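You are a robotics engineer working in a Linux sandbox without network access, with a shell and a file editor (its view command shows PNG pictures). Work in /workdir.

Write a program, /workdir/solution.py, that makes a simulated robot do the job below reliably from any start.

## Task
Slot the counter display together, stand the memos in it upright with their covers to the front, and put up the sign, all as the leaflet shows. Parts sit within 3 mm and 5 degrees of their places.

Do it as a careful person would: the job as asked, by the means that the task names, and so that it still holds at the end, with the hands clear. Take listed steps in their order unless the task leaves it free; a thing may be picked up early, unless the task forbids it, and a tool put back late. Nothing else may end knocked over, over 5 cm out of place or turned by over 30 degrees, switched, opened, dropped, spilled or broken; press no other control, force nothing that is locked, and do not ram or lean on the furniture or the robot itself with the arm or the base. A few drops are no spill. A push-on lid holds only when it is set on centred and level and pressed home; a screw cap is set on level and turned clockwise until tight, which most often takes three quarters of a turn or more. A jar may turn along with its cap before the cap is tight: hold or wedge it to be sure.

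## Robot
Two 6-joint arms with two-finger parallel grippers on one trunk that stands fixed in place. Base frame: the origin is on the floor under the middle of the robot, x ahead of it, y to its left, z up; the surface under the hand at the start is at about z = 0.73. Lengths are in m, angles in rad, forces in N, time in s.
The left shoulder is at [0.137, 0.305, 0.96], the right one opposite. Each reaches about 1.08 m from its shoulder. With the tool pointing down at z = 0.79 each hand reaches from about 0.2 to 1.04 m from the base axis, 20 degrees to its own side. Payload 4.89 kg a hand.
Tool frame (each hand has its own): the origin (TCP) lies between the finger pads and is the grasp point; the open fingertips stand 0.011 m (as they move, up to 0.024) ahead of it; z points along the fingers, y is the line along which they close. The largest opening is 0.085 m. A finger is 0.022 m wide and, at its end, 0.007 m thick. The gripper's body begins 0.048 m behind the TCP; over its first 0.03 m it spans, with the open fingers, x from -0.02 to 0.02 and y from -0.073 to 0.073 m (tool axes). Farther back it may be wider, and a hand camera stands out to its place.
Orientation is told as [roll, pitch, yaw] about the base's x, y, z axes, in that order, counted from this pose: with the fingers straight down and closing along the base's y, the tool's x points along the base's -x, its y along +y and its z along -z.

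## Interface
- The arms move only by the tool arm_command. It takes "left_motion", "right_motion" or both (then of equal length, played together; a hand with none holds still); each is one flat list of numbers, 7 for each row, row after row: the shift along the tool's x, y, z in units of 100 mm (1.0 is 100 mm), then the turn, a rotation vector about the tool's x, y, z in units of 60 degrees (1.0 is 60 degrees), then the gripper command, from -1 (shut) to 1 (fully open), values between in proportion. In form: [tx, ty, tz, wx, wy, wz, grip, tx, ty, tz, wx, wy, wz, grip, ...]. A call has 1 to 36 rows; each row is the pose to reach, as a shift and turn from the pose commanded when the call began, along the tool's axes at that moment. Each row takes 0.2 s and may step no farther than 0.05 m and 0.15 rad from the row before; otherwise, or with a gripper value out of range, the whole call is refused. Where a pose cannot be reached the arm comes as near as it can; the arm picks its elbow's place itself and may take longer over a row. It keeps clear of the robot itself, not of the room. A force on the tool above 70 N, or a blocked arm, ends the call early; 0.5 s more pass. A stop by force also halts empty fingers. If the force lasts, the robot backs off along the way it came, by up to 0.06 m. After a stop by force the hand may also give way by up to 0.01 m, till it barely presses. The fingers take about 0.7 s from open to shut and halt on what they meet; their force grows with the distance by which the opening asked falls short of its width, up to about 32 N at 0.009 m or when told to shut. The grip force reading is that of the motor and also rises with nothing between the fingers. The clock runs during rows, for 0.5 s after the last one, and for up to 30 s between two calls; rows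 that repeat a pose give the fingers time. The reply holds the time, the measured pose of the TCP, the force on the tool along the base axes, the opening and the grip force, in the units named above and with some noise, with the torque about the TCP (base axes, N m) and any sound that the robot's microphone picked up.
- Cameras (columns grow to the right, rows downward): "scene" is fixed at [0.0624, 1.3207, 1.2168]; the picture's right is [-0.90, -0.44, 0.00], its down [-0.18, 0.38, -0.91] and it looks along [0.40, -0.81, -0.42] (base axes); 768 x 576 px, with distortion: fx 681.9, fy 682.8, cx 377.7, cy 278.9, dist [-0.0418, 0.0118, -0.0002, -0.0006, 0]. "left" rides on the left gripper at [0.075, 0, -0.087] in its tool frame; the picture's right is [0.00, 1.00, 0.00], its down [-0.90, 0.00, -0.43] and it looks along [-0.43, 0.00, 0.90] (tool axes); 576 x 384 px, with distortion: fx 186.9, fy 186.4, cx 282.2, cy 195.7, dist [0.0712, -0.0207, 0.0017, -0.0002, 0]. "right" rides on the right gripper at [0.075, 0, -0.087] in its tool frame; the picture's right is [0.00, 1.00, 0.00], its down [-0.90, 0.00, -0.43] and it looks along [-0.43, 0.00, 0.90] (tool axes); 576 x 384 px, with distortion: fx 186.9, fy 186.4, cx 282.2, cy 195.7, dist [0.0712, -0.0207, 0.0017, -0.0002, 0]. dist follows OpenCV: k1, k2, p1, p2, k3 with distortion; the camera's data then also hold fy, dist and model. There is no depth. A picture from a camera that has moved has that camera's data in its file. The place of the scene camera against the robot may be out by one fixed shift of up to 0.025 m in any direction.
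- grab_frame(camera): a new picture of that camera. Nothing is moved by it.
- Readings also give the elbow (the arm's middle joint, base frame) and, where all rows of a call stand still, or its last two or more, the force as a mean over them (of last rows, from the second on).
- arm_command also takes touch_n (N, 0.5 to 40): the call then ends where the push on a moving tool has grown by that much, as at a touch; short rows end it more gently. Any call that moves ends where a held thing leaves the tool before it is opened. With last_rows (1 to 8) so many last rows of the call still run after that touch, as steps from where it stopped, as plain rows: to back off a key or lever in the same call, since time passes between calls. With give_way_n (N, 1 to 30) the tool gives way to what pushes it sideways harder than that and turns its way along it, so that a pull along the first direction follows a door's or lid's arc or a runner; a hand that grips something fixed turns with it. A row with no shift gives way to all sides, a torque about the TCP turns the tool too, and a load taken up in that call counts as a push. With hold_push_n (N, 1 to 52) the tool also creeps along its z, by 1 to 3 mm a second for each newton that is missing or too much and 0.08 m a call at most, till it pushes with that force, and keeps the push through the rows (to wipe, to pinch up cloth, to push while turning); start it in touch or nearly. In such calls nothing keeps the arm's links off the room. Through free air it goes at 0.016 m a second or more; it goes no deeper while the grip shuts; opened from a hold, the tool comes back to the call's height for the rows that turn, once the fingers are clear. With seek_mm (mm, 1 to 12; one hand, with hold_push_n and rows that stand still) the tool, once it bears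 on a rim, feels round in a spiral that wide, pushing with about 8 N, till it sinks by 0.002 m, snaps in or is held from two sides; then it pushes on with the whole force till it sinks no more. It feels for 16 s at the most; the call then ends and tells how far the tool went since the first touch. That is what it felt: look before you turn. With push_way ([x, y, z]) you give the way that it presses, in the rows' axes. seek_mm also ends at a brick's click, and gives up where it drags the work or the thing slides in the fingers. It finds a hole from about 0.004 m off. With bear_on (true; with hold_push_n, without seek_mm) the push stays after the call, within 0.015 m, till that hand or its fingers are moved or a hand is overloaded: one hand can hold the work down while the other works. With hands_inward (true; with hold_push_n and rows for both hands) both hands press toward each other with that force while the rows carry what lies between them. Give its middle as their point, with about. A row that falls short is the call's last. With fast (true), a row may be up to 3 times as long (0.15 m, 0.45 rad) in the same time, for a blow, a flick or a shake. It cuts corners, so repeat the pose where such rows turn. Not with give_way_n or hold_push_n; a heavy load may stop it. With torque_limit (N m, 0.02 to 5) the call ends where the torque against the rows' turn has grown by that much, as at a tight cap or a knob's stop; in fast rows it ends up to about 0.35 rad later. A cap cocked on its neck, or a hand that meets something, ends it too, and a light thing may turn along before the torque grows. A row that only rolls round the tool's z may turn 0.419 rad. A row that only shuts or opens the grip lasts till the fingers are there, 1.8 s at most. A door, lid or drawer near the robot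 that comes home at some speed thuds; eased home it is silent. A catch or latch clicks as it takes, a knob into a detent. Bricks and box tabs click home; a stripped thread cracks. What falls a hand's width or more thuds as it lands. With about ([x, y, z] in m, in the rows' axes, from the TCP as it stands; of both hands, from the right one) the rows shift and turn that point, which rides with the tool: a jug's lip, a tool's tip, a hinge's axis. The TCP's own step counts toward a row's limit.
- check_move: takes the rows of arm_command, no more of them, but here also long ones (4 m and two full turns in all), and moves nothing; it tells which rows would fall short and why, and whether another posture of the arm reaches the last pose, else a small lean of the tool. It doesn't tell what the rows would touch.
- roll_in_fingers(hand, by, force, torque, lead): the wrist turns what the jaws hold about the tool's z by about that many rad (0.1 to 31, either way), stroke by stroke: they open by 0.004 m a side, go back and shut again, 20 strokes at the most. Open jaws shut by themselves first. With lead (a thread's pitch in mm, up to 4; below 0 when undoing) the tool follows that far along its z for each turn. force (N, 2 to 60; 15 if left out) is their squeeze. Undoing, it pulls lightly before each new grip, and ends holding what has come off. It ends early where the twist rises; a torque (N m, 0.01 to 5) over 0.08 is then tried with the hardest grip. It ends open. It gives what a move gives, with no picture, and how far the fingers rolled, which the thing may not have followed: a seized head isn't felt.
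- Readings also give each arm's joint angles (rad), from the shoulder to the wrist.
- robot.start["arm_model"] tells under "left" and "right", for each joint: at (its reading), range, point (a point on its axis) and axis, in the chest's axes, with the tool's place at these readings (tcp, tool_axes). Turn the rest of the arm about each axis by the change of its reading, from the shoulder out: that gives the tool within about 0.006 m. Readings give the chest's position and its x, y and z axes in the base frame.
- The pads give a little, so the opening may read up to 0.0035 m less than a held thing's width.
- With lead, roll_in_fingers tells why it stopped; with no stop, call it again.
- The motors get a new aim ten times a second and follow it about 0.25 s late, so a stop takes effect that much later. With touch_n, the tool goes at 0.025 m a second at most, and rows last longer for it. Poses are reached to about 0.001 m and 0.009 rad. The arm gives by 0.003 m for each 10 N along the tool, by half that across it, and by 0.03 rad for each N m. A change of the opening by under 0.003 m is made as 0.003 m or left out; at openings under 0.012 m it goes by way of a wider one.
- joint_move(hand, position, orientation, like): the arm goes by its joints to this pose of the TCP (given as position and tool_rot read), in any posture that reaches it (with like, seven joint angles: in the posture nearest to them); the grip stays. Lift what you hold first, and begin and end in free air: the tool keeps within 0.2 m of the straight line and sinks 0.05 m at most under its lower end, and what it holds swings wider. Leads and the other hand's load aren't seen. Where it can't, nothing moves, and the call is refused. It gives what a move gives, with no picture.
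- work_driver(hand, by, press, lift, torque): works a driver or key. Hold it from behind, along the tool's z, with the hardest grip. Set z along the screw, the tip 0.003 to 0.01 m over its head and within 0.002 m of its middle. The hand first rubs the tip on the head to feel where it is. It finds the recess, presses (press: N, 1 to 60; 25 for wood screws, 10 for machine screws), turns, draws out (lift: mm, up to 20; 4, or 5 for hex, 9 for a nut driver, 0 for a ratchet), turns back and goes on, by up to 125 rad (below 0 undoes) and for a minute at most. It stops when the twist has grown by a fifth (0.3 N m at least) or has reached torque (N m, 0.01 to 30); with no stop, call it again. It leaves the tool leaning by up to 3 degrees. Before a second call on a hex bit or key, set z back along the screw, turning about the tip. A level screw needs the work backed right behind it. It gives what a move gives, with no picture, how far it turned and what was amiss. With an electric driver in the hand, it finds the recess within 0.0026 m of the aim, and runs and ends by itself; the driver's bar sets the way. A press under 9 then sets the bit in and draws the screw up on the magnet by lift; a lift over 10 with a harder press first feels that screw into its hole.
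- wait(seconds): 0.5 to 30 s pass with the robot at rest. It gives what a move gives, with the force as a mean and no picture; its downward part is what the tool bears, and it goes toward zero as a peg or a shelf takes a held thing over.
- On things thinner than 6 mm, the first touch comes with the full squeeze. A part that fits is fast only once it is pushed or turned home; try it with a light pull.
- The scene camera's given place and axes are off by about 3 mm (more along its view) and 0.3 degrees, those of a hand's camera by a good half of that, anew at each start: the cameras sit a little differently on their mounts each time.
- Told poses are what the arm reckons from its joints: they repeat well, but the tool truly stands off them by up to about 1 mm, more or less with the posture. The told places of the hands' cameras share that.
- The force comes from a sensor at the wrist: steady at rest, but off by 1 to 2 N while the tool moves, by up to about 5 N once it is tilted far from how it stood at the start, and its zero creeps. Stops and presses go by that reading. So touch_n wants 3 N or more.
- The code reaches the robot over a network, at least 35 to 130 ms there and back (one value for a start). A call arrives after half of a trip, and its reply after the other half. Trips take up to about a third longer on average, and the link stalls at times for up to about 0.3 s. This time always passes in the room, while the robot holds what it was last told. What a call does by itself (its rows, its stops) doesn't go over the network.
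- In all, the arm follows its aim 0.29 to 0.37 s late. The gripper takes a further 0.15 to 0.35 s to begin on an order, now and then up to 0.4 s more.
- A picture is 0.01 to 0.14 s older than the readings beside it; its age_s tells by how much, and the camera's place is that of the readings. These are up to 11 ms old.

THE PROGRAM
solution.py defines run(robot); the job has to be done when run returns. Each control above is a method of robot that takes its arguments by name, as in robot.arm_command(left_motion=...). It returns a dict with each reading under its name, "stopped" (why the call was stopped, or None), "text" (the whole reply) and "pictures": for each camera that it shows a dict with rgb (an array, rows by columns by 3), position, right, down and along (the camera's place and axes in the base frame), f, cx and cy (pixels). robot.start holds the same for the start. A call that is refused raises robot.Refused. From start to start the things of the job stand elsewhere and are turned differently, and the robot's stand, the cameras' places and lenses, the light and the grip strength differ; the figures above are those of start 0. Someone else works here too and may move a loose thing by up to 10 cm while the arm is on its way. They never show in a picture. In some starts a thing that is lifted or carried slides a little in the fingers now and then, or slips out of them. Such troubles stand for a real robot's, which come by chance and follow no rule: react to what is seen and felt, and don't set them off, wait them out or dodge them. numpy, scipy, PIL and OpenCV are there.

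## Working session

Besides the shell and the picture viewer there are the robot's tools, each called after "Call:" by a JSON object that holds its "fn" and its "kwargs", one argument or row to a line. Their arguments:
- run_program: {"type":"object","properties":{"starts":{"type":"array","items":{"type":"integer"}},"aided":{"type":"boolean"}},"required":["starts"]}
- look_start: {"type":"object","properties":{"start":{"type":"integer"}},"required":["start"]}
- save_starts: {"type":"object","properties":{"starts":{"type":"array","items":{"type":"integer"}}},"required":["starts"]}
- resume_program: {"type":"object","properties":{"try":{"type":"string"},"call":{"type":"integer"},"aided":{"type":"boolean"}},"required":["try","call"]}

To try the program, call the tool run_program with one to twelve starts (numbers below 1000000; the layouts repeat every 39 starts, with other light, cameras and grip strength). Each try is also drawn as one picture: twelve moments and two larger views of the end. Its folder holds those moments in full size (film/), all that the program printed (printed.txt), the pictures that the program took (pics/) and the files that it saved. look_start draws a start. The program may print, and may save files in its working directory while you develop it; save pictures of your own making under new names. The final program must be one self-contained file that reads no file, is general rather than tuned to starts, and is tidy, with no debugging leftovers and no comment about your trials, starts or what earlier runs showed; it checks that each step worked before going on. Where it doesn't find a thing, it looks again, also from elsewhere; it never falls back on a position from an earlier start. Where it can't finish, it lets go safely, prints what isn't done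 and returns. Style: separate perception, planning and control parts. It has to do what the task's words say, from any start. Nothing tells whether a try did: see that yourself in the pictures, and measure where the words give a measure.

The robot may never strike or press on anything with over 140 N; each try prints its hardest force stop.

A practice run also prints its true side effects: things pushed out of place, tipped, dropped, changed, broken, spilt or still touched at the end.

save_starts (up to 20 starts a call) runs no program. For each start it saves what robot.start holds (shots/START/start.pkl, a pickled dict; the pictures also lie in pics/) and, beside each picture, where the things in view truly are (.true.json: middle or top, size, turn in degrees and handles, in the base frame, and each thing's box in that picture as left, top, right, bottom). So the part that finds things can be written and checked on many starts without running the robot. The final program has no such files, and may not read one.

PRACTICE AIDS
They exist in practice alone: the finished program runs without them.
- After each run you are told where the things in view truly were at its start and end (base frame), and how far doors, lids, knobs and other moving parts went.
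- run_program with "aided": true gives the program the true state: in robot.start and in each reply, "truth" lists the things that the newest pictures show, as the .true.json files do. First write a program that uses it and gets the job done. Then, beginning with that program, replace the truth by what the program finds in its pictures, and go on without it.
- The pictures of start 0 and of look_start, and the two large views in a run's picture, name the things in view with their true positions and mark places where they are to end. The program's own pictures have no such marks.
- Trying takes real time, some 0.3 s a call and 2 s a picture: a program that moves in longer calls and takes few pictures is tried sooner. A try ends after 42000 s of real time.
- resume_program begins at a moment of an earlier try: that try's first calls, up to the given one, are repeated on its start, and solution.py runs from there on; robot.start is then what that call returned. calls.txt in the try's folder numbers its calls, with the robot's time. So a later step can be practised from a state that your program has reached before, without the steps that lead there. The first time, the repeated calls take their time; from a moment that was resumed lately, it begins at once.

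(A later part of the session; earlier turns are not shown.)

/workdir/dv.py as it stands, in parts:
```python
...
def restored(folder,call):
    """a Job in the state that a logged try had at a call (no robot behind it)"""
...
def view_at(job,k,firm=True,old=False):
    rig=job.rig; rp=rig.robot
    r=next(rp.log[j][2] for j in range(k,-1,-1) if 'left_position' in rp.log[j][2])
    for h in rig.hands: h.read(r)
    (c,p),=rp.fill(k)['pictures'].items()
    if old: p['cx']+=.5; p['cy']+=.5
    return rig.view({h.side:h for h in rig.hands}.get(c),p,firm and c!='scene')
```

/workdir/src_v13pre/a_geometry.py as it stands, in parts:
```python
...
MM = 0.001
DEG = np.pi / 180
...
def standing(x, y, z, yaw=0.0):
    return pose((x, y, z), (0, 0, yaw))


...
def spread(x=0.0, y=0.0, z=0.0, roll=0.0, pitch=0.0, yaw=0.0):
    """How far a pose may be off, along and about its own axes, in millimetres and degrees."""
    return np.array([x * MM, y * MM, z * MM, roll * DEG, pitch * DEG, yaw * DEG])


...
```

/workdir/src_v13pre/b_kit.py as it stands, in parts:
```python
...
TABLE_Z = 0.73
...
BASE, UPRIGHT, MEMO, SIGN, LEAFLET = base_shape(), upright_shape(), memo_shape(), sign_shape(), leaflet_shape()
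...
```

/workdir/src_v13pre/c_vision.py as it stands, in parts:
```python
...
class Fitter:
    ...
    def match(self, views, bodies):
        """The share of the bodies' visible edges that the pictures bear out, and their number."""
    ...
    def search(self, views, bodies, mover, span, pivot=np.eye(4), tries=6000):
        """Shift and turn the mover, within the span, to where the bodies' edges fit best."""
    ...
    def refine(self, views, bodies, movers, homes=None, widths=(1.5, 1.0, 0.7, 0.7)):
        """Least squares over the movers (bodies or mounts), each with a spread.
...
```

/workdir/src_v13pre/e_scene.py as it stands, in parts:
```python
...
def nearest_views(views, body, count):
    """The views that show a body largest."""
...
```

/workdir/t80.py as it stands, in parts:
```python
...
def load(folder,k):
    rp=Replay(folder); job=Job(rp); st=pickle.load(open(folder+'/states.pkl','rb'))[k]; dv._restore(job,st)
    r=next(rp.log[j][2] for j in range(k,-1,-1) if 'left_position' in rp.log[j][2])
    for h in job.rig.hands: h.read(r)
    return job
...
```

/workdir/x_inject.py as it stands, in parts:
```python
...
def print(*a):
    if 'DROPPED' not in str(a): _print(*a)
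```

```bash
cd /workdir && cat > t85.py <<'EOF'
import glob,re,numpy as np
from collections import defaultdict
R=defaultdict(list)
for f in sorted(glob.glob('runs/0[123]*/notes.txt')):
    if int(f[5:8])<16: continue
    for l in open(f):
        m=re.match(r'\[(\d+)\] place ([a-z ]+) (\d.*)',l)
        if m:
            c=[(float(a),float(b),int(x),int(y),int(t)) for a,b,x,y,t in re.findall(r'(-?[\d.]+)/(-?[\d.]+)\((-?\d+),(-?\d+),(-?\d+)\)',m[3])]
            R[m[2]].append((f[5:-10],int(m[1]),c))
for k,L in R.items():
    print(k,len(L))
    for w in (0.5,0.75,1,1.5,2):
        M=[]
        for f,call,c in L:
            best=max(c,key=lambda e:e[0]+1.0*e[1])
            def far(e):
                d=np.hypot(e[2]-best[2],e[3]-best[3]); t=abs((e[4]-best[4]+180)%360-180)
                if 'memo' in k: t=min(t,180-t)
                return d>20 or t>8
            o=[e[0]+w*e[1] for e in c if far(e)]
            if o: M.append(((best[0]+w*best[1]-max(o))/(1+w),f,call))
        M.sort(); print('  ',w,[('%.3f'%m,f,c) for m,f,c in M[:4]])
EOF
python3 t85.py; grep -n "LEAFLET" -A12 src/b_kit.py | sed -n 1,60p; grep -n "def leaflet" -A32 src/b_kit.py
```

```text
rail rack 124
   0.5 [('0.053', '032_start414', 19), ('0.060', '025_start335', 19), ('0.070', '032_start419', 50), ('0.070', '032_start422', 19)]
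   0.75 [('0.069', '032_start414', 19), ('0.070', '032_start419', 50), ('0.070', '022_start311', 19), ('0.077', '025_start335', 19)]
   1 [('0.065', '022_start311', 19), ('0.070', '032_start419', 50), ('0.075', '025_start318', 19), ('0.075', '016_start212', 51)]
   1.5 [('0.058', '022_start311', 19), ('0.066', '016_start212', 51), ('0.066', '025_start318', 19), ('0.070', '032_start419', 50)]
   2 [('0.053', '022_start311', 19), ('0.060', '025_start318', 19), ('0.060', '016_start212', 51), ('0.067', '025_start335', 19)]
long memo rack 112
   0.5 [('0.053', '025_start343', 19), ('0.060', '022_start299', 19), ('0.060', '024_start8', 19), ('0.063', '024_start31', 19)]
   0.75 [('0.054', '025_start343', 19), ('0.063', '022_start299', 19), ('0.064', '024_start31', 19), ('0.066', '024_start8', 19)]
   1 [('0.055', '025_start343', 19), ('0.065', '024_start31', 19), ('0.065', '022_start299', 19), ('0.070', '029_start377', 19)]
   1.5 [('0.056', '025_start343', 19), ('0.056', '029_start370', 19), ('0.064', '022_start292', 19), ('0.066', '024_start31', 19)]
   2 [('0.040', '029_start370', 19), ('0.057', '025_start343', 19), ('0.060', '022_start292', 19), ('0.067', '024_start31', 19)]
short memo rack 117
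   0.5 [('0.070', '022_start295', 69), ('0.070', '022_start295', 83), ('0.083', '016_start215', 63), ('0.090', '029_start373', 69)]
   0.75 [('0.067', '022_start295', 83), ('0.070', '022_start295', 69), ('0.079', '016_start215', 63), ('0.090', '029_start373', 69)]
   1 [('0.065', '022_start295', 83), ('0.070', '022_start295', 69), ('0.075', '016_start215', 63), ('0.090', '029_start373', 69)]
   1.5 [('0.062', '022_start295', 83), ('0.070', '016_start215', 63), ('0.070', '022_start295', 69), ('0.090', '029_start373', 69)]
   2 [('0.060', '022_start295', 83), ('0.067', '016_start215', 63), ('0.070', '022_start295', 69), ('0.090', '029_start373', 69)]
upright rack 118
   0.5 [('-0.007', '025_start318', 19), ('0.003', '025_start318', 85), ('0.027', '025_start318', 34), ('0.037', '024_start10', 148)]
   0.75 [('0.000', '025_start318', 19), ('0.013', '025_start318', 85), ('0.017', '025_start318', 34), ('0.030', '024_start10', 148)]
   1 [('0.005', '025_start318', 19), ('0.010', '025_start318', 34), ('0.020', '025_start318', 85), ('0.025', '024_start10', 148)]
   1.5 [('0.000', '025_start318', 34), ('0.010', '025_start318', 19), ('0.018', '024_start10', 148), ('0.030', '025_start318', 85)]
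   2 [('-0.007', '025_start318', 34), ('0.010', '025_start318', 19), ('0.013', '024_start10', 148), ('0.037', '025_start318', 85)]
base 113
   0.5 [('0.100', '032_start407', 979), ('0.130', '016_start207', 19), ('0.130', '017_start246', 19), ('0.137', '025_start318', 19)]
   0.75 [('0.103', '032_start407', 979), ('0.134', '026_start366', 19), ('0.141', '025_start318', 19), ('0.143', '022_start310', 19)]
   1 [('0.105', '032_start407', 979), ('0.115', '026_start366', 19), ('0.130', '022_start310', 19), ('0.135', '032_start422', 19)]
   1.5 [('0.088', '026_start366', 19), ('0.108', '032_start407', 979), ('0.112', '022_start310', 19), ('0.114', '032_start422', 19)]
   2 [('0.070', '026_start366', 19), ('0.100', '032_start422', 19), ('0.100', '022_start310', 19), ('0.100', '032_start405', 19)]
leaflet 112
   0.5 [('-0.050', '032_start436', 19), ('0.000', '016_start212', 19), ('0.020', '016_start212', 51), ('0.027', '026_start366', 19)]
   0.75 [('-0.004', '032_start436', 19), ('0.009', '016_start212', 19), ('0.011', '016_start212', 51), ('0.027', '016_start212', 34)]
   1 [('0.005', '016_start212', 51), ('0.015', '016_start212', 19), ('0.025', '016_start212', 34), ('0.025', '016_start212', 83)]
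   1.5 [('-0.004', '016_start212', 51), ('0.020', '016_start212', 83), ('0.022', '016_start212', 34), ('0.024', '016_start212', 19)]
   2 [('-0.010', '016_start212', 51), ('0.017', '016_start212', 83), ('0.020', '016_start212', 34), ('0.023', '016_start212', 66)]
160:BASE, UPRIGHT, MEMO, SIGN, LEAFLET = base_shape(), upright_shape(), memo_shape(), sign_shape(), leaflet_shape()
161-NAME_RAIL, RAIL = RAILS = rail_shape("name rail", "crimson"), rail_shape("rail", "plain")
162-UPRIGHT_SLOTS, RAIL_SLOTS = (60, 20, -20, -60), (-54, -18, 18, 54)
163-LONG_SLOTS, SHORT_SLOTS = (-84, -42, 0, 42, 84), (-63, -21, 21, 63)
164-UPRIGHT_RACK = rack_shape("upright rack", UPRIGHT_SLOTS, 4.6, (-31.6, 31.6, -76.4, 76.4, 0, 22),
165-                          (-20, 20, -112, -76.4, 0, 30.2))
166-RAIL_RACK = rack_shape("rail rack", RAIL_SLOTS, 4.8, (-109.2, 109.2, -70, 70, 0, 18.8))
167-LONG_RACK = rack_shape("long memo rack", LONG_SLOTS, 9, (-29.8, 29.8, -102.4, 102.4, 0, 30))
168-SHORT_RACK = rack_shape("short memo rack", SHORT_SLOTS, 9, (-29.8, 29.8, -81.4, 81.4, 0, 30))
169-
170-TITLES = {MEMO: (range(-20, 21, 2), range(106, 127), 5), NAME_RAIL: (range(-36, 37, 3), range(18, 40), 8)}
171-# For parts that lie about: a colour with its weight and where it shows (xs, zs), and the pale print on the
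172-# front (-1) and the back (1) as (side, x0, x1, z0, z1, paleness).
132:def leaflet_shape():
133-    """An A3 sheet that leans back by 30 degrees on its stand."""
134-    slope, face = np.array([0, 0.5, 0.866]), np.array([0, -0.866, 0.5])
135-    shape = Shape("leaflet", (-210, 210, 10, 190, 0, 6))
136-    sheet = Boxes.bars(np.zeros((1, 3)), 300 * MM * slope[None], X, np.array([210, 2]) * MM).at(pose(-3 * MM * face))
137-    shape.boxes = Boxes.join([shape.boxes, sheet])
138-    corners = [-210 * X, 210 * X, 210 * X + 297 * slope, -210 * X + 297 * slope]
139-    for a, b in zip(corners, corners[1:] + corners[:1]):
140-        shape.edge(a, b, face, face, 8)
141-    panels = (-165, -135, -65, -35, 35, 65, 135, 165)
142-    for xs, up, weight in ((panels, 218, 1), (panels, 135, 1), ((-130, -100, -75, 20, 90, 160), 48, 1),
143-                           ((-200, -185, -25, -5, 200), 48, -0.7), ((-203, -100, 0, 97, 203), 135, -0.7)):
144-        shape.mark("dark", xs, (up * slope[1],), up * slope[2], weight)
145-    return shape.mark("edge", range(-200, 201, 40), (297 * slope[1],), 297 * slope[2])
146-
147-
148-def rack_shape(name, slots, width, *spans):
149-    """A wooden rack with slots of this width across its first block."""
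150-    shape = Shape(name, *spans)
151-    for span in spans:
152-        x0, x1, y0, y1, _, top = span
153-        shape.block(*span, spacing=6).mark("wood", (x0 + 8, 0, x1 - 8), (y0 + 8, y1 - 8), top, 0.5)
154-    x0, x1, _, _, _, top = spans[0]
155-    for y, side in itertools.product(slots, (-0.5, 0.5)):
156-        shape.edge((x0, y + side * width, top), (x1, y + side * width, top), Z, Z, 8)
157-    return shape
158-
159-
160-BASE, UPRIGHT, MEMO, SIGN, LEAFLET = base_shape(), upright_shape(), memo_shape(), sign_shape(), leaflet_shape()
161-NAME_RAIL, RAIL = RAILS = rail_shape("name rail", "crimson"), rail_shape("rail", "plain")
162-UPRIGHT_SLOTS, RAIL_SLOTS = (60, 20, -20, -60), (-54, -18, 18, 54)
163-LONG_SLOTS, SHORT_SLOTS = (-84, -42, 0, 42, 84), (-63, -21, 21, 63)
164-UPRIGHT_RACK = rack_shape("upright rack", UPRIGHT_SLOTS, 4.6, (-31.6, 31.6, -76.4, 76.4, 0, 22),
```

```bash
cd /workdir && cat src/c_vision.py
```

```text
# ======================================================================================
# Perception
# ======================================================================================

class Mount:
    """The correction to a camera's told pose (local), which lies within its play round a first guess (seat).

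    A firm one belongs to the hand that does the work: things are measured against it.
    """

    def __init__(self, play, seat=np.eye(4), firm=False):
        self.local = self.seat = seat
        self.play, self.firm = play, firm


class View:
    """One picture with its camera, and the robot's own parts as they stood when it was taken."""

    def __init__(self, picture, mount, robot_boxes):
        axes = np.array([picture["right"], picture["down"], picture["along"]], float).T
        self.told = pose(picture["position"], Rotation.from_matrix(axes).as_matrix())
        self.focal = np.array([picture["f"], picture.get("fy", picture["f"])], float)
        self.centre = np.array([picture["cx"], picture["cy"]]) - 0.5
        self.dist = np.array(picture.get("dist", np.zeros(5)), float)
        self.mount, self.robot_boxes = mount, robot_boxes
        self.rgb = np.asarray(picture["rgb"], np.uint8)
        self.size = np.array(self.rgb.shape[1::-1])
        self.corner = 1.05 * norm(self.size / 2 / self.focal)
        mix = np.array([[0.3, 0.5, 0.2], [1.0, -1.0, 0.0], [0.4, 0.4, -0.8]], np.float32)
        self.tones = cv2.transform(np.log(self.rgb.astype(np.float32) + 25), mix)
        self.tones[..., 1:] = cv2.GaussianBlur(self.tones[..., 1:], (0, 0), 0.6)

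    @property
    def pose(self):
        return self.told @ self.mount.local

    @cached_property
    def hues(self):
        """Lightness, red over green and yellow over blue, as logarithms, with the bright parts as white."""
        logs = np.log(self.rgb.astype(np.float32) + 8)
        light = logs.mean(2)
        white = (light >= np.percentile(light, 60)) & (self.rgb.max(2) < 250)
        cast = np.median((logs - light[..., None])[white], 0) if white.any() else 0
        mix = np.array([[1 / 3, 1 / 3, 1 / 3], [1, -1, 0], [0.5, 0.5, -1]], np.float32)
        return cv2.transform(logs - np.float32(cast + np.percentile(light, 85)), mix)

    def project(self, points):
        """The pixels of points; far outside the picture for those that are out of view."""
        T = self.pose
        q = (points - T[:3, 3]) @ T[:3, :3]
        depth = np.maximum(q[..., 2], 1e-4)
        x, y = q[..., 0] / depth, q[..., 1] / depth
        r = x * x + y * y
        k1, k2, p1, p2, k3 = self.dist
        scale = 1 + r * (k1 + r * (k2 + r * k3))
        bent = np.stack([x * scale + 2 * p1 * x * y + p2 * (r + 2 * x * x),
                         y * scale + p1 * (r + 2 * y * y) + 2 * p2 * x * y], -1)
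        return np.where(r[..., None] < self.corner ** 2, bent * self.focal + self.centre, -1000.0)

    def inside(self, pixels, margin=3):
        return ((pixels > margin) & (pixels < self.size - 1 - margin)).all(-1)

    def sees(self, points, boxes):
        """Which points are in the picture and hidden neither by the boxes nor by the robot."""
        seen = self.inside(self.project(points))
        for hiding in (self.robot_boxes, boxes):
            seen[seen] = ~hiding.hide(self.pose[:3, 3], points[seen])
        return seen

    @staticmethod
    def sample(image, pixels):
        grid = pixels.astype(np.float32).reshape(len(pixels), -1, 2)
        values = cv2.remap(image, grid[..., 0], grid[..., 1], cv2.INTER_LINEAR, borderMode=cv2.BORDER_REPLICATE)
        return values.reshape(pixels.shape[:-1] + image.shape[2:])


class Trace:
    """The edge samples of one body that one view can see, and what the picture shows across them."""

    STEP = 0.5
    FAINT = 0.05

    def __init__(self, view, body, hiding):
        self.view, self.body = view, body
        T = body.pose
        edges = body.shape.edges
        points = carry(T, edges[:, 0])
        sight = unit(view.pose[:3, 3] - points)
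        turned = edges[:, 1:] @ T[:3, :3].T
        facing = (turned[:, 1:] * sight[:, None]).sum(-1).max(1) > 0.03
        facing &= abs((turned[:, 0] * sight).sum(-1)) < 0.99
        facing[facing] = view.sees(points[facing] + 0.001 * sight[facing], hiding)
        self.edges = edges[facing]

    def look(self, reach):
        """Project the samples, and measure the contrast along each one's normal, so many pixels far."""
        view, T = self.view, self.body.pose
        self.points = carry(T, self.edges[:, 0])
        self.pixels = view.project(self.points)
        slopes = (view.project(self.points[:, None] + 1e-4 * np.eye(3)) - self.pixels[:, None]) / 1e-4
        along = unit(np.einsum("ni,nij->nj", self.edges[:, 1] @ T[:3, :3].T, slopes))
        self.normal = along[:, ::-1] * (1, -1)
        self.gain = np.einsum("nij,nj->ni", slopes, self.normal)
        offsets = np.arange(-reach - 1.5, reach + 1.6, self.STEP)
        across = self.pixels[:, None] + offsets[:, None] * self.normal[:, None]
        tones = sum(view.sample(view.tones, across + side * along[:, None]) for side in (-0.8, 0, 0.8)) / 3
        tones = tones[:, 2:] + 2 * tones[:, 1:-1] + tones[:, :-2]
        self.contrast = norm(tones[:, 2:] - tones[:, :-2], axis=-1) / 4
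        self.offsets = offsets[2:-2]

    def peaks(self):
        """For each sample and each offset, where exactly the contrast peaks and how clearly."""
        c = self.contrast
        top = (c[:, 1:-1] >= c[:, :-2]) & (c[:, 1:-1] > c[:, 2:])
        bend = np.maximum(2 * c[:, 1:-1] - c[:, :-2] - c[:, 2:], 1e-9)
        at = self.offsets[1:-1] + self.STEP * np.clip((c[:, 2:] - c[:, :-2]) / (2 * bend), -0.5, 0.5)
        strength = c[:, 1:-1] ** 2 / (c[:, 1:-1] ** 2 + self.FAINT ** 2)
        return at, strength * top

    def nearest(self, width):
        """For each sample the offset of the likeliest edge in the picture, and the trust in it."""
        at, strength = self.peaks()
        trust = strength * np.exp(-0.5 * (at / width) ** 2)
        pick = np.arange(len(at)), trust.argmax(1)
        return at[pick], trust[pick]

    def rewards(self, width):
        """For each sample and each offset, how near a clear edge it lies."""
        strength = self.peaks()[1].astype(np.float32)
        table = strength.copy()
        for k in range(1, min(int(2.5 * width / self.STEP) + 1, strength.shape[1])):
            fade = np.float32(np.exp(-0.5 * (k * self.STEP / width) ** 2))
            table[:, k:] = np.maximum(table[:, k:], fade * strength[:, :-k])
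            table[:, :-k] = np.maximum(table[:, :-k], fade * strength[:, k:])
        return table

    def leverage(self, frame):
        """Pixels along each normal for a shift along, and a turn about, the axes of a frame."""
        R = frame[:3, :3]
        return np.c_[self.gain @ R, np.cross(self.points - frame[:3, 3], self.gain) @ R]

    def swell(self):
        """Pixels along each normal by which a part may look thicker than it is. The fit allows for that."""
        return 0.3 * MM * (self.gain @ self.body.pose[:3, 1]) * np.sign(self.edges[:, 0, 1])


Match = namedtuple("Match", "share count")


class Fitter:
    """Moves bodies, and corrects cameras, until the bodies' edges lie on those in the pictures."""

    def __init__(self, bodies):
        self.bodies = bodies

    def traces(self, views, bodies):
        shown = list(dict.fromkeys(list(self.bodies) + list(bodies)))
        boxes = {b: b.boxes for b in shown}
        traces = []
        for body in bodies:
            hiding = Boxes.join(boxes[b].grown(-0.0004 if b is body else 0.0002) for b in shown)
            traces += [Trace(view, body, hiding) for view in views]
        return [t for t in traces if len(t.edges)]

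    def match(self, views, bodies):
        """The share of the bodies' visible edges that the pictures bear out, and their number."""
        trust = [np.zeros(0)]
        for trace in self.traces(views, bodies):
            trace.look(2)
            trust.append(trace.nearest(0.8)[1])
        trust = np.concatenate(trust)
        return Match(trust.sum() / max(len(trust), 1), len(trust))

    def search(self, views, bodies, mover, span, pivot=np.eye(4), tries=6000):
        """Shift and turn the mover, within the span, to where the bodies' edges fit best."""
        traces = self.traces(views, bodies)
        if not traces:
            return
        free = np.nonzero(span)[0]
        levers = []
        for trace in traces:
            trace.look(1)
            frame = trace.view.pose if isinstance(mover, Mount) else mover.pose @ pivot
            levers.append(trace.leverage(frame)[:, free] * span[free] * (-1 if isinstance(mover, Mount) else 1))
        lever = np.concatenate(levers)
        pixels = np.maximum(np.percentile(abs(lever), 85, axis=0), 0.3)
        step = max(0.7, (np.prod(2 * pixels + 1) / tries) ** (1 / len(free)))
        reach = int(min(60, np.percentile(abs(lever).sum(1), 95) + 3))
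        tables = []
        for trace in traces:
            trace.look(reach)
            tables.append(trace.rewards(0.75 * step))
        table = np.concatenate(tables)
        table = np.pad(table - table.mean(1, keepdims=True), ((0, 0), (1, 1)))
        grid = np.array(list(itertools.product(*(np.linspace(-1, 1, 2 * int(np.ceil(p / step)) + 1) for p in pixels))))
        rows = np.arange(0, len(table), max(1, len(table) // 1200))
        index = (grid @ lever[rows].T / Trace.STEP + table.shape[1] / 2).astype(np.int32)
        score = table[rows, np.clip(index, 0, table.shape[1] - 1)].sum(1)
        move = np.zeros(6)
        move[free] = grid[np.argmax(score * (1 - 0.03 * (grid ** 2).sum(1)))] * span[free]
        mover.local = mover.local @ pivot @ untwist(move) @ inv(pivot)
        if step > 1.0:
            finer = np.zeros(6)
            finer[free] = span[free] * np.minimum(1, 1.6 * step / pixels)
            self.search(views, bodies, mover, finer, pivot, tries)

    def refine(self, views, bodies, movers, homes=None, widths=(1.5, 1.0, 0.7, 0.7)):
        """Least squares over the movers (bodies or mounts), each with a spread.

        The spread counts from a mover's entry in homes, or else from where it is now.
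        """
        homes = {m: (homes or {}).get(m, m.local) for m in movers}
        slots = {m: slice(6 * k, 6 * k + 6) for k, m in enumerate(movers)}
        prior = np.diag(1 / (np.concatenate(list(movers.values())) ** 2 + 1e-14))
        traces = self.traces(views, bodies)
        for width in widths:
            normal = prior.copy()
            pull = -prior @ np.concatenate([twist(inv(homes[m]) @ m.local) for m in movers])
            for trace in traces:
                trace.look(3)
                offset, trust = trace.nearest(width)
                lever = np.zeros((len(offset), len(pull)))
                for mover in trace.body.lineage():
                    if mover in slots:
                        lever[:, slots[mover]] = trace.leverage(mover.pose)
                if trace.view.mount in slots:
                    lever[:, slots[trace.view.mount]] = -trace.leverage(trace.view.pose)
                weight, swell = trust / 0.6 ** 2, trace.swell()
                weighted = lever.T * weight
                weighted -= np.outer(weighted @ swell, weight * swell) / (weight @ swell ** 2 + 1)
                normal += weighted @ lever
                pull += weighted @ offset
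            step = np.linalg.solve(normal, pull)
            for mover in movers:
                mover.local = mover.local @ untwist(step[slots[mover]])
```

```bash
cd /workdir && export OMP_NUM_THREADS=1; grep -n "place upright\|found\|TROUBLE\|lost" runs/025_start318/notes.txt | head -12 | cut -c1-260; grep "place leaflet" runs/026_start366/notes.txt runs/016_start212/notes.txt | cut -c1-220; cat > t86.py <<'EOF'
from dv import *
import dv,sys
dv.note=lambda *a: None
for f,cands in (('032_start436',[(818,-207,-139),(819,-267,36),(841,-217,-148)]),('032_start405',[(959,-178,-136),(961,-188,-126)]),('026_start366',[(956,-173,-136),(590,948,136)])):
    call=sorted(pickle.load(open(f'runs/{f}/states.pkl','rb')))[1]
    job=restored(f,call); S=job.scene; L=S.stands[LEAFLET]
    rp=job.rig.robot
    V=[view_at(job,k,False) for k in range(1,20) if rp.log[k][0]=='grab_frame']
    for x,y,t in cands:
        L.local=standing(x*MM,y*MM,TABLE_Z,t*DEG); vs=nearest_views(V,L,4)
        S.fitter.search(vs,[L],L,spread(5,5,0,0,0,2),tries=1500); S.fitter.refine(vs,[L],{L:S.ON_TABLE},widths=(1.5,1))
        print(f,x,y,t,S.fitter.match(vs,[L]),S.fitter.match(V,[L]),[tuple(np.round(S.fitter.match([v],[L]),2).tolist()) for v in V])
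EOF
python3 t86.py
```

```text
7:[19] place upright rack 0.33/0.51(663,93,143) 0.32/0.50(686,126,144) 0.36/0.47(671,134,-29) 0.27/0.44(672,99,166) 0.30/0.44(650,99,-30) 0.28/0.44(661,95,135)
10:[34] place upright rack 0.32/0.49(674,137,-30) 0.27/0.49(667,91,142) 0.29/0.49(686,127,143) 0.38/0.45(661,94,-37) 0.24/0.45(661,99,158) 0.24/0.43(699,127,160)
23:[60] found ra [1032.  277.  -38.] 0.62 lo [ 694. -101.   81.] 0.72 sh [ 467. -239. -113.] 0.72 ba [856. 183. -47.] 0.77 le [ 912. -140. -139.] 0.45 up [663.  96. -37.] 0.28
37:[80] lost upright rack 0.39 1008
38:[85] place upright rack 0.37/0.48(684,130,-36) 0.28/0.45(681,134,-45) 0.24/0.44(656,98,-29) 0.40/0.41(663,96,-36) 0.22/0.39(660,140,-20)
40:[85] TROUBLE upright 1 the upright rack has been moved
runs/026_start366/notes.txt:[19] place leaflet 0.40/0.66(956,-173,-136) 0.40/0.61(961,-175,-135) 0.00/0.46(590,948,136) 0.00/0.43(622,992,132) 0.00/0.42(958,-227,40) 0.48/0.42(558,1015,110)
runs/016_start212/notes.txt:[19] place leaflet 0.29/0.54(318,-525,-45) 0.00/0.49(650,940,136) 0.32/0.48(293,-500,-45) 0.19/0.47(338,251,-135) 0.19/0.46(436,770,-45) 0.00/0.46(626,963,136)
runs/016_start212/notes.txt:[34] place leaflet 0.28/0.55(325,-531,-45) 0.24/0.54(341,-548,-44) 0.00/0.52(534,975,136) 0.00/0.52(562,952,136) 0.00/0.50(662,928,136) 0.00/0.49(610,980,136)
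runs/016_start212/notes.txt:[51] place leaflet 0.25/0.51(318,-527,-45) 0.20/0.50(340,-548,-45) 0.00/0.49(626,963,136) 0.18/0.49(590,557,-128) 0.00/0.49(654,936,136) 0.30/0.47(288,-496,-45)
runs/016_start212/notes.txt:[66] place leaflet 0.25/0.53(318,-527,-45) 0.20/0.52(340,-548,-45) 0.00/0.51(530,979,136) 0.00/0.51(554,960,136) 0.00/0.50(502,1008,136) 0.00/0.50(630,964,136)
runs/016_start212/notes.txt:[83] place leaflet 0.24/0.55(344,-564,-44) 0.29/0.55(327,-547,-45) 0.00/0.48(670,911,136) 0.24/0.47(791,-72,-134) 0.17/0.47(348,154,-135) 0.00/0.47(662,-616,43)
runs/016_start212/notes.txt:[102] place leaflet 0.24/0.55(354,-540,-44) 0.00/0.49(690,912,136) 0.00/0.49(670,932,136) 0.00/0.48(582,1012,136) 0.00/0.47(614,980,136) 0.18/0.47(355,273,-135)
runs/016_start212/notes.txt:[117] place leaflet 0.24/0.57(354,-540,-44) 0.00/0.51(670,932,136) 0.00/0.51(642,964,136) 0.00/0.50(618,984,136) 0.00/0.50(658,1064,136) 0.53/0.50(945,-180,-130)
032_start436 818 -207 -139 Match(share=np.float64(0.44995982383990757), count=413) Match(share=np.float64(0.4586141637942028), count=470) [(0.44, 104.0), (0.39, 166.0), (0.61, 66.0), (0.23, 8.0), (0.64, 26.0), (0.45, 77.0), (0.49, 23.0)]
032_start436 819 -267 36 Match(share=np.float64(0.7585183629277159), count=10) Match(share=np.float64(0.7585183629277159), count=10) [(0.76, 10.0), (0.0, 0.0), (0.0, 0.0), (0.0, 0.0), (0.0, 0.0), (0.0, 0.0), (0.0, 0.0)]
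032_start436 841 -217 -148 Match(share=np.float64(0.2510142873734345), count=457) Match(share=np.float64(0.24932379452197867), count=517) [(0.24, 103.0), (0.17, 165.0), (0.25, 81.0), (0.58, 8.0), (0.15, 28.0), (0.39, 108.0), (0.22, 24.0)]
032_start405 959 -178 -136 Match(share=np.float64(0.5292172139501584), count=377) Match(share=np.float64(0.4953754824677293), count=470) [(0.64, 81.0), (0.54, 141.0), (0.54, 43.0), (0.3, 21.0), (0.32, 36.0), (0.44, 112.0), (0.43, 36.0)]
032_start405 961 -188 -126 Match(share=np.float64(0.284082011349933), count=377) Match(share=np.float64(0.27806657710356114), count=475) [(0.23, 80.0), (0.29, 138.0), (0.26, 40.0), (0.31, 24.0), (0.34, 35.0), (0.32, 119.0), (0.15, 39.0)]
026_start366 956 -173 -136 Match(share=np.float64(0.4032089850950706), count=376) Match(share=np.float64(0.44488173151514093), count=458) [(0.35, 82.0), (0.42, 141.0), (0.35, 43.0), (0.62, 17.0), (0.65, 33.0), (0.44, 110.0), (0.63, 32.0)]
026_start366 590 948 136 Match(share=np.float64(0.0), count=0) Match(share=np.float64(0.0), count=0) [(0.0, 0.0), (0.0, 0.0), (0.0, 0.0), (0.0, 0.0), (0.0, 0.0), (0.0, 0.0), (0.0, 0.0)]
```

```bash
cd /workdir && awk '/== rail 2/{p=1} p' runs/032_start407/notes.txt | grep -v "STATE\|track \|stands\|locate\|settle" | cut -c1-200 | head -150
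```

```text
[364] == rail 2 left [ -5.04   0.    46.01   0.   140.    -0.  ]
[370] lean [ 0.8   0.04 -0.03 -6.67 -0.01  0.11]
[375] gripped 4.10 [-4.7 -2.1  1.5] [ 0.77  0.25  0.64 -0.29 -0.1   0.27]
[377] lifted [-5.5 -1.6  0. ] 0.40 325 0.36 325
[378] watcher [  87.84 -229.55  132.07]
[382] held 1.87 [-0.02  0.   -0.05  0.01 -0.01  0.01]
[386] held 0.47 [ 0.02 -0.   -0.05 -0.03 -0.02 -0.  ]
[389] aimed (0, 0) [-0.33  0.11 -1.08  0.24 -0.06 -0.14]
[393] held 2.42 [-0.15 -0.01 -0.01 -0.08  0.   -0.01]
[393] slid 28.00 [-1.58 -0.14 30.48  0.21  0.63  0.08] [-0.2  1.4  4.1] 2.42
[394] stopped stopped in row 11 (left hand): the force on the tool changed by as much as was asked; the commanded pose now lies on the row's line, as far along as the tool got [1.3 1.4 1.2]
[397] held 6.89 [0.02 0.01 0.05 0.09 0.02 0.01]
[397] slid 14.00 [-1.17 -0.02 21.97  0.36  2.38  0.14] [1.3 1.4 1.2] 6.89
[402] sits rail 0.59 [-0.32 -0.2  22.04] 28.10 [1.08 2.39 0.05]
[405] stopped stopped in row 18 (left hand): the force on the tool changed by as much as was asked; the commanded pose now lies on the row's line, as far along as the tool got [-0.7 -0.1  2.3]
[405] rub 19.87
[407] pressed left 14 at -98.63 felt 19.07 [-0.7  0.1  0.4]
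[411] sits rail 0.59 [-0.49 -0.03 19.56] 19.87 [ 1.25 -0.1  -0.  ]
[414] stopped stopped in row 13 (left hand): the force on the tool changed by as much as was asked; the commanded pose now lies on the row's line, as far along as the tool got [-1.6  0.1  1.9]
[414] rub 19.62
[416] pressed left 14 at 11.37 felt 19.22 [-1.2 -0.5  0.5]
[420] sits rail 0.57 [-0.19 -0.03 19.56] 19.85 [ 1.11 -0.1  -0.07]
[423] stopped stopped in row 16 (left hand): the force on the tool changed by as much as was asked; the commanded pose now lies on the row's line, as far along as the tool got [-2.2 -0.4  2.8]
[423] rub 19.52
[425] pressed left 18 at 11.37 felt 19.12 [-1.2 -0.7 -0.1]
[429] sits rail 0.58 [-0.48 -0.04 19.49] 19.81 [ 1.07 -0.11 -0.07]
[432] stopped stopped in row 18 (left hand): the force on the tool changed by as much as was asked; the commanded pose now lies on the row's line, as far along as the tool got [-0.7 -0.6  3.5]
[432] rub 19.72
[434] pressed left 22 at 11.37 felt 19.42 [-1.9  0.4  0.2]
[438] sits rail 0.58 [-0.07 -0.14 19.6 ] 19.84 [ 1.26 -0.08 -0.08]
[441] stopped stopped in row 20 (left hand): the force on the tool changed by as much as was asked; the commanded pose now lies on the row's line, as far along as the tool got [-0.9  0.   2.6]
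[441] rub 19.42
[443] pressed left 26 at 11.37 felt 19.02 [-0.7 -0.2  0. ]
[447] sits rail 0.58 [-0.27  0.01 19.52] 19.85 [ 1.12 -0.11 -0.06]
[450] stopped stopped in row 21 (left hand): the force on the tool changed by as much as was asked; the commanded pose now lies on the row's line, as far along as the tool got [-1.7 -0.9  3. ]
[450] rub 19.62
[452] pressed left 30 at 11.37 felt 19.12 [-1.7 -0.6  0.7]
[456] sits rail 0.57 [-0.3   0.01 19.61] 19.91 [ 1.34 -0.1  -0.04]
[459] stopped stopped in row 23 (left hand): the force on the tool changed by as much as was asked; the commanded pose now lies on the row's line, as far along as the tool got [-1.9 -0.1  4. ]
[459] rub 19.52
[461] pressed left 34 at 11.37 felt 19.02 [-1.9 -0.5  3. ]
[465] sits rail 0.58 [-0.38  0.26 19.43] 19.69 [ 0.61 -0.09 -0.04]
[468] stopped stopped in row 22 (left hand): the force on the tool changed by as much as was asked; the commanded pose now lies on the row's line, as far along as the tool got [-1.5 -0.1  3.9]
[468] rub 19.31
[470] pressed left 34 at 11.37 felt 19.01 [-0.4 -0.8  2.6]
[474] sits rail 0.58 [-0.35  0.07 19.52] 19.88 [ 1.2  -0.13 -0.05]
[474] TROUBLE rail 2 the part does not sit in its place
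[476] == rail 2 right [  0.     0.    47.85   0.   180.     0.  ]
[483] lean [-0.   -0.24  0.03  0.22 -0.    0.03]
[487] gripped 4.10 [-1.1  0.3  0. ] [-0.65  0.21  0.69 -0.06  0.12  0.05]
[489] lifted [-0.5  0.1 -1.3] 0.72 694 0.70 661
[490] watcher [ 34.67 223.52 181.35]
[494] held 2.48 [ 0.02 -0.    0.   -0.08 -0.    0.01]
[498] held 0.55 [-0.12 -0.01 -0.03 -0.09  0.01 -0.03]
[501] aimed (0, 0) [ 0.63 -0.17  0.18  0.11 -0.51 -0.16]
[505] held 1.26 [-0.02  0.   -0.    0.07 -0.01  0.01]
[505] slid 28.00 [ 0.26 -0.25 29.65  0.26  0.28 -0.05] [-0.7  1.   4. ] 1.26
[506] stopped stopped in row 11 (right hand): the force on the tool changed by as much as was asked; the commanded pose now lies on the row's line, as far along as the tool got [-0.9 -0.7 -0.1]
[509] held 1.29 [ 0.08  0.    0.05  0.05  0.   -0.  ]
[509] slid 14.00 [ 0.62 -0.05 20.2   0.46  0.12 -0.06] [-0.9 -0.7 -0.1] 1.29
[510] stopped stopped in row 5 (right hand): the force on the tool changed by as much as was asked; the commanded pose now lies on the row's line, as far along as the tool got [-0.9 -0.2  0.5]
[513] held 0.22 [-0.06  0.    0.02  0.07  0.   -0.02]
[513] slid 14.00 [ 0.45 -0.08 20.19  0.54  0.16 -0.09] [-0.9 -0.2  0.5] 0.22
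[518] sits rail 0.66 [ 0.26 -0.21 19.88] 20.04 [-0.46  0.06 -0.08]
[521] stopped stopped in row 13 (right hand): the force on the tool changed by as much as was asked; the commanded pose now lies on the row's line, as far along as the tool got [0.3 0.4 0.5]
[521] rub 20.54
[523] pressed right 14 at -11.00 felt 20.44 [-0.1  0.  -0.9]
[527] sits rail 0.57 [ 0.09  0.45 20.55] 20.81 [-1.07 -0.09 -0.03]
[530] stopped stopped in row 13 (right hand): the force on the tool changed by as much as was asked; the commanded pose now lies on the row's line, as far along as the tool got [-0.7  0.1  1.2]
[530] rub 20.45
[532] pressed right 14 at 11.00 felt 20.35 [ 0.  -0.1 -0.3]
[536] sits rail 0.62 [ 0.07  0.62 20.5 ] 20.64 [-1.89 -0.02 -0.05]
[539] stopped stopped in row 14 (right hand): the force on the tool changed by as much as was asked; the commanded pose now lies on the row's line, as far along as the tool got [-1.1  0.2  1.3]
[539] rub 20.57
[541] pressed right 18 at 0.00 felt 20.37 [-0.4  0.3 -1.1]
[545] sits rail 0.60 [ 0.01  0.53 20.26] 20.43 [-1.74 -0.04 -0.04]
[548] stopped stopped in row 16 (right hand): the force on the tool changed by as much as was asked; the commanded pose now lies on the row's line, as far along as the tool got [-0.9  0.   1.8]
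[548] rub 20.57
[550] pressed right 22 at 11.00 felt 20.37 [-0.6  0.1 -0.8]
[554] sits rail 0.61 [ 0.21  0.52 20.32] 20.48 [-1.84 -0.03 -0.06]
[557] stopped stopped in row 18 (right hand): the force on the tool changed by as much as was asked; the commanded pose now lies on the row's line, as far along as the tool got [-0.2  0.3  3.1]
[557] rub 20.57
[559] pressed right 26 at -0.00 felt 20.37 [-0.3  0.1 -0.8]
[563] sits rail 0.61 [-0.02  0.58 20.41] 20.58 [-1.86 -0.04 -0.05]
[566] stopped stopped in row 19 (right hand): the force on the tool changed by as much as was asked; the commanded pose now lies on the row's line, as far along as the tool got [-0.8  0.3  2. ]
[566] rub 20.27
[568] pressed right 30 at 11.00 felt 20.07 [-0.4 -0.3 -1.5]
[572] sits rail 0.61 [ 0.07  0.53 20.38] 20.56 [-1.82 -0.04 -0.03]
[575] stopped stopped in row 21 (right hand): the force on the tool changed by as much as was asked; the commanded pose now lies on the row's line, as far along as the tool got [-1.4 -0.1  2.6]
[575] rub 20.47
[577] pressed right 34 at 11.00 felt 20.27 [-0.2  0.  -0.4]
[581] sits rail 0.61 [ 0.15  0.48 20.36] 20.54 [-1.83 -0.04 -0.05]
[584] stopped stopped in row 20 (right hand): the force on the tool changed by as much as was asked; the commanded pose now lies on the row's line, as far along as the tool got [-1.6 -0.7  2.4]
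[584] rub 20.57
[586] pressed right 34 at 11.00 felt 20.27 [ 0.2  0.  -0.1]
[590] sits rail 0.58 [ 0.26  0.14 20.18] 20.28 [-0.78 -0.03 -0.03]
[590] TROUBLE rail 2 the part does not sit in its place
[592] == rail 2 right [  0.     0.    47.85 180.    -0.     0.  ]
[598] lean [ 0.    0.23  0.02 -0.3   0.01 -0.02]
[601] gripped 4.10 [1.2 0.  0.4] [-0.04  0.2  -0.56 -0.25 -0.25 -0.05]
[603] lifted [-0.5  0.3 -1. ] 0.73 709 0.75 646
[604] watcher [ 34.93 224.13 181.85]
[608] held 25.02 [ 0.37 -0.    0.04 -0.02  0.02  0.01]
[612] held 1.32 [ 0.35 -0.01 -0.02 -0.08  0.03 -0.02]
[613] aimed (0, 1) [ 0.05  0.06  0.05 -0.16  0.21 -0.02]
[617] held 0.75 [-0.   -0.    0.02 -0.05 -0.02  0.  ]
[617] slid 28.00 [-0.51  0.08 29.9  -0.61  0.35  0.08] [ 1.1 -0.2  3.5] 0.75
[618] stopped stopped in row 11 (right hand): the force on the tool changed by as much as was asked; the commanded pose now lies on the row's line, as far along as the tool got [ 1.3 -0.3  0.7]
[621] held 1.07 [-0.07  0.    0.05  0.03  0.01 -0.01]
[621] slid 14.00 [ 0.01  0.15 20.07 -0.18 -0.04  0.04] [ 1.3 -0.3  0.7] 1.07
[622] stopped stopped in row 5 (right hand): the force on the tool changed by as much as was asked; the commanded pose now lies on the row's line, as far along as the tool got [ 1.2 -0.5  0.5]
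[625] held 0.11 [ 0.    0.    0.01  0.06  0.   -0.01]
[625] slid 14.00 [ 0.04  0.04 20.06 -0.37 -0.07  0.03] [ 1.2 -0.5  0.5] 0.11
[630] sits rail 0.58 [ 0.03  0.13 19.97] 20.15 [-1.21 -0.05 -0.01]
[633] stopped stopped in row 12 (right hand): the force on the tool changed by as much as was asked; the commanded pose now lies on the row's line, as far along as the tool got [-0.6  0.   0.7]
[633] rub 20.55
[635] pressed right 14 at 11.00 felt 20.45 [-0.2  0.6 -0.7]
[639] sits rail 0.56 [-0.25  0.05 20.01] 20.22 [-1.41 -0.06 -0.02]
[642] stopped stopped in row 12 (right hand): the force on the tool changed by as much as was asked; the commanded pose now lies on the row's line, as far along as the tool got [-0.5  0.6  1.7]
[642] rub 20.56
[644] pressed right 14 at 11.00 felt 20.56 [-0.1  0.2 -0.7]
[648] sits rail 0.57 [-0.09  0.02 19.98] 20.16 [-1.29 -0.05 -0.03]
[651] stopped stopped in row 15 (right hand): the force on the tool changed by as much as was asked; the commanded pose now lies on the row's line, as far along as the tool got [0.3 0.6 0.2]
[651] rub 20.75
[653] pressed right 18 at 11.00 felt 20.65 [ 0.3  0.7 -0.4]
[657] sits rail 0.57 [-0.04 -0.01 19.99] 20.16 [-1.47 -0.04 -0.02]
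[660] stopped stopped in row 16 (right hand): the force on the tool changed by as much as was asked; the commanded pose now lies on the row's line, as far along as the tool got [-0.4  0.5  2.7]
[660] rub 20.36
[662] pressed right 22 at 11.00 felt 20.26 [ 0.1  0.7 -0.7]
[666] sits rail 0.57 [-0.07  0.03 20.02] 20.24 [-1.42 -0.06 -0.03]
[669] stopped stopped in row 18 (right hand): the force on the tool changed by as much as was asked; the commanded pose now lies on the row's line, as far along as the tool got [-0.2  0.6  3. ]
[669] rub 20.56
[671] pressed right 26 at 11.00 felt 20.46 [ 0.   1.  -0.2]
[675] sits rail 0.57 [-0.07 -0.06 19.95] 20.17 [-1.31 -0.07 -0.02]
[678] stopped stopped in row 19 (right hand): the force on the tool changed by as much as was asked; the commanded pose now lies on the row's line, as far along as the tool got [-1.1 -1.1  3.1]
[678] rub 20.35
[680] pressed right 30 at 11.00 felt 20.35 [ 0.5  0.  -0.6]
[684] sits rail 0.55 [-0.33  0.11 20.21] 20.50 [-1.09 -0.1   0.03]
[687] stopped stopped in row 20 (right hand): the force on the tool changed by as much as was asked; the commanded pose now lies on the row's line, as far along as the tool got [-0.8  0.6  3.3]
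[687] rub 20.65
[689] pressed right 34 at 11.00 felt 20.45 [-0.1  0.3  0.6]
[693] sits rail 0.57 [ 0.    0.   20.05] 20.23 [-1.39 -0.05 -0.04]
[696] stopped stopped in row 20 (right hand): the force on the tool changed by as much as was asked; the commanded pose now lies on the row's line, as far along as the tool got [-0.6  0.6  2.6]
[696] rub 20.56
[698] pressed right 34 at 11.00 felt 20.26 [ 0.5  0.9 -0.1]
[702] sits rail 0.57 [-0.01  0.03 20.04] 20.22 [-1.44 -0.05 -0.03]
[702] TROUBLE rail 2 the part does not sit in its place
[704] == rail 2 right [  0.     0.    47.85   0.   180.     0.  ]
[710] lean [-0.    0.    0.01 -0.03 -0.    0.  ]
[713] gripped 4.10 [ 0.3 -0.4 -0.1] [ 0.26  0.07 -0.02  0.22  0.05 -0.06]
```

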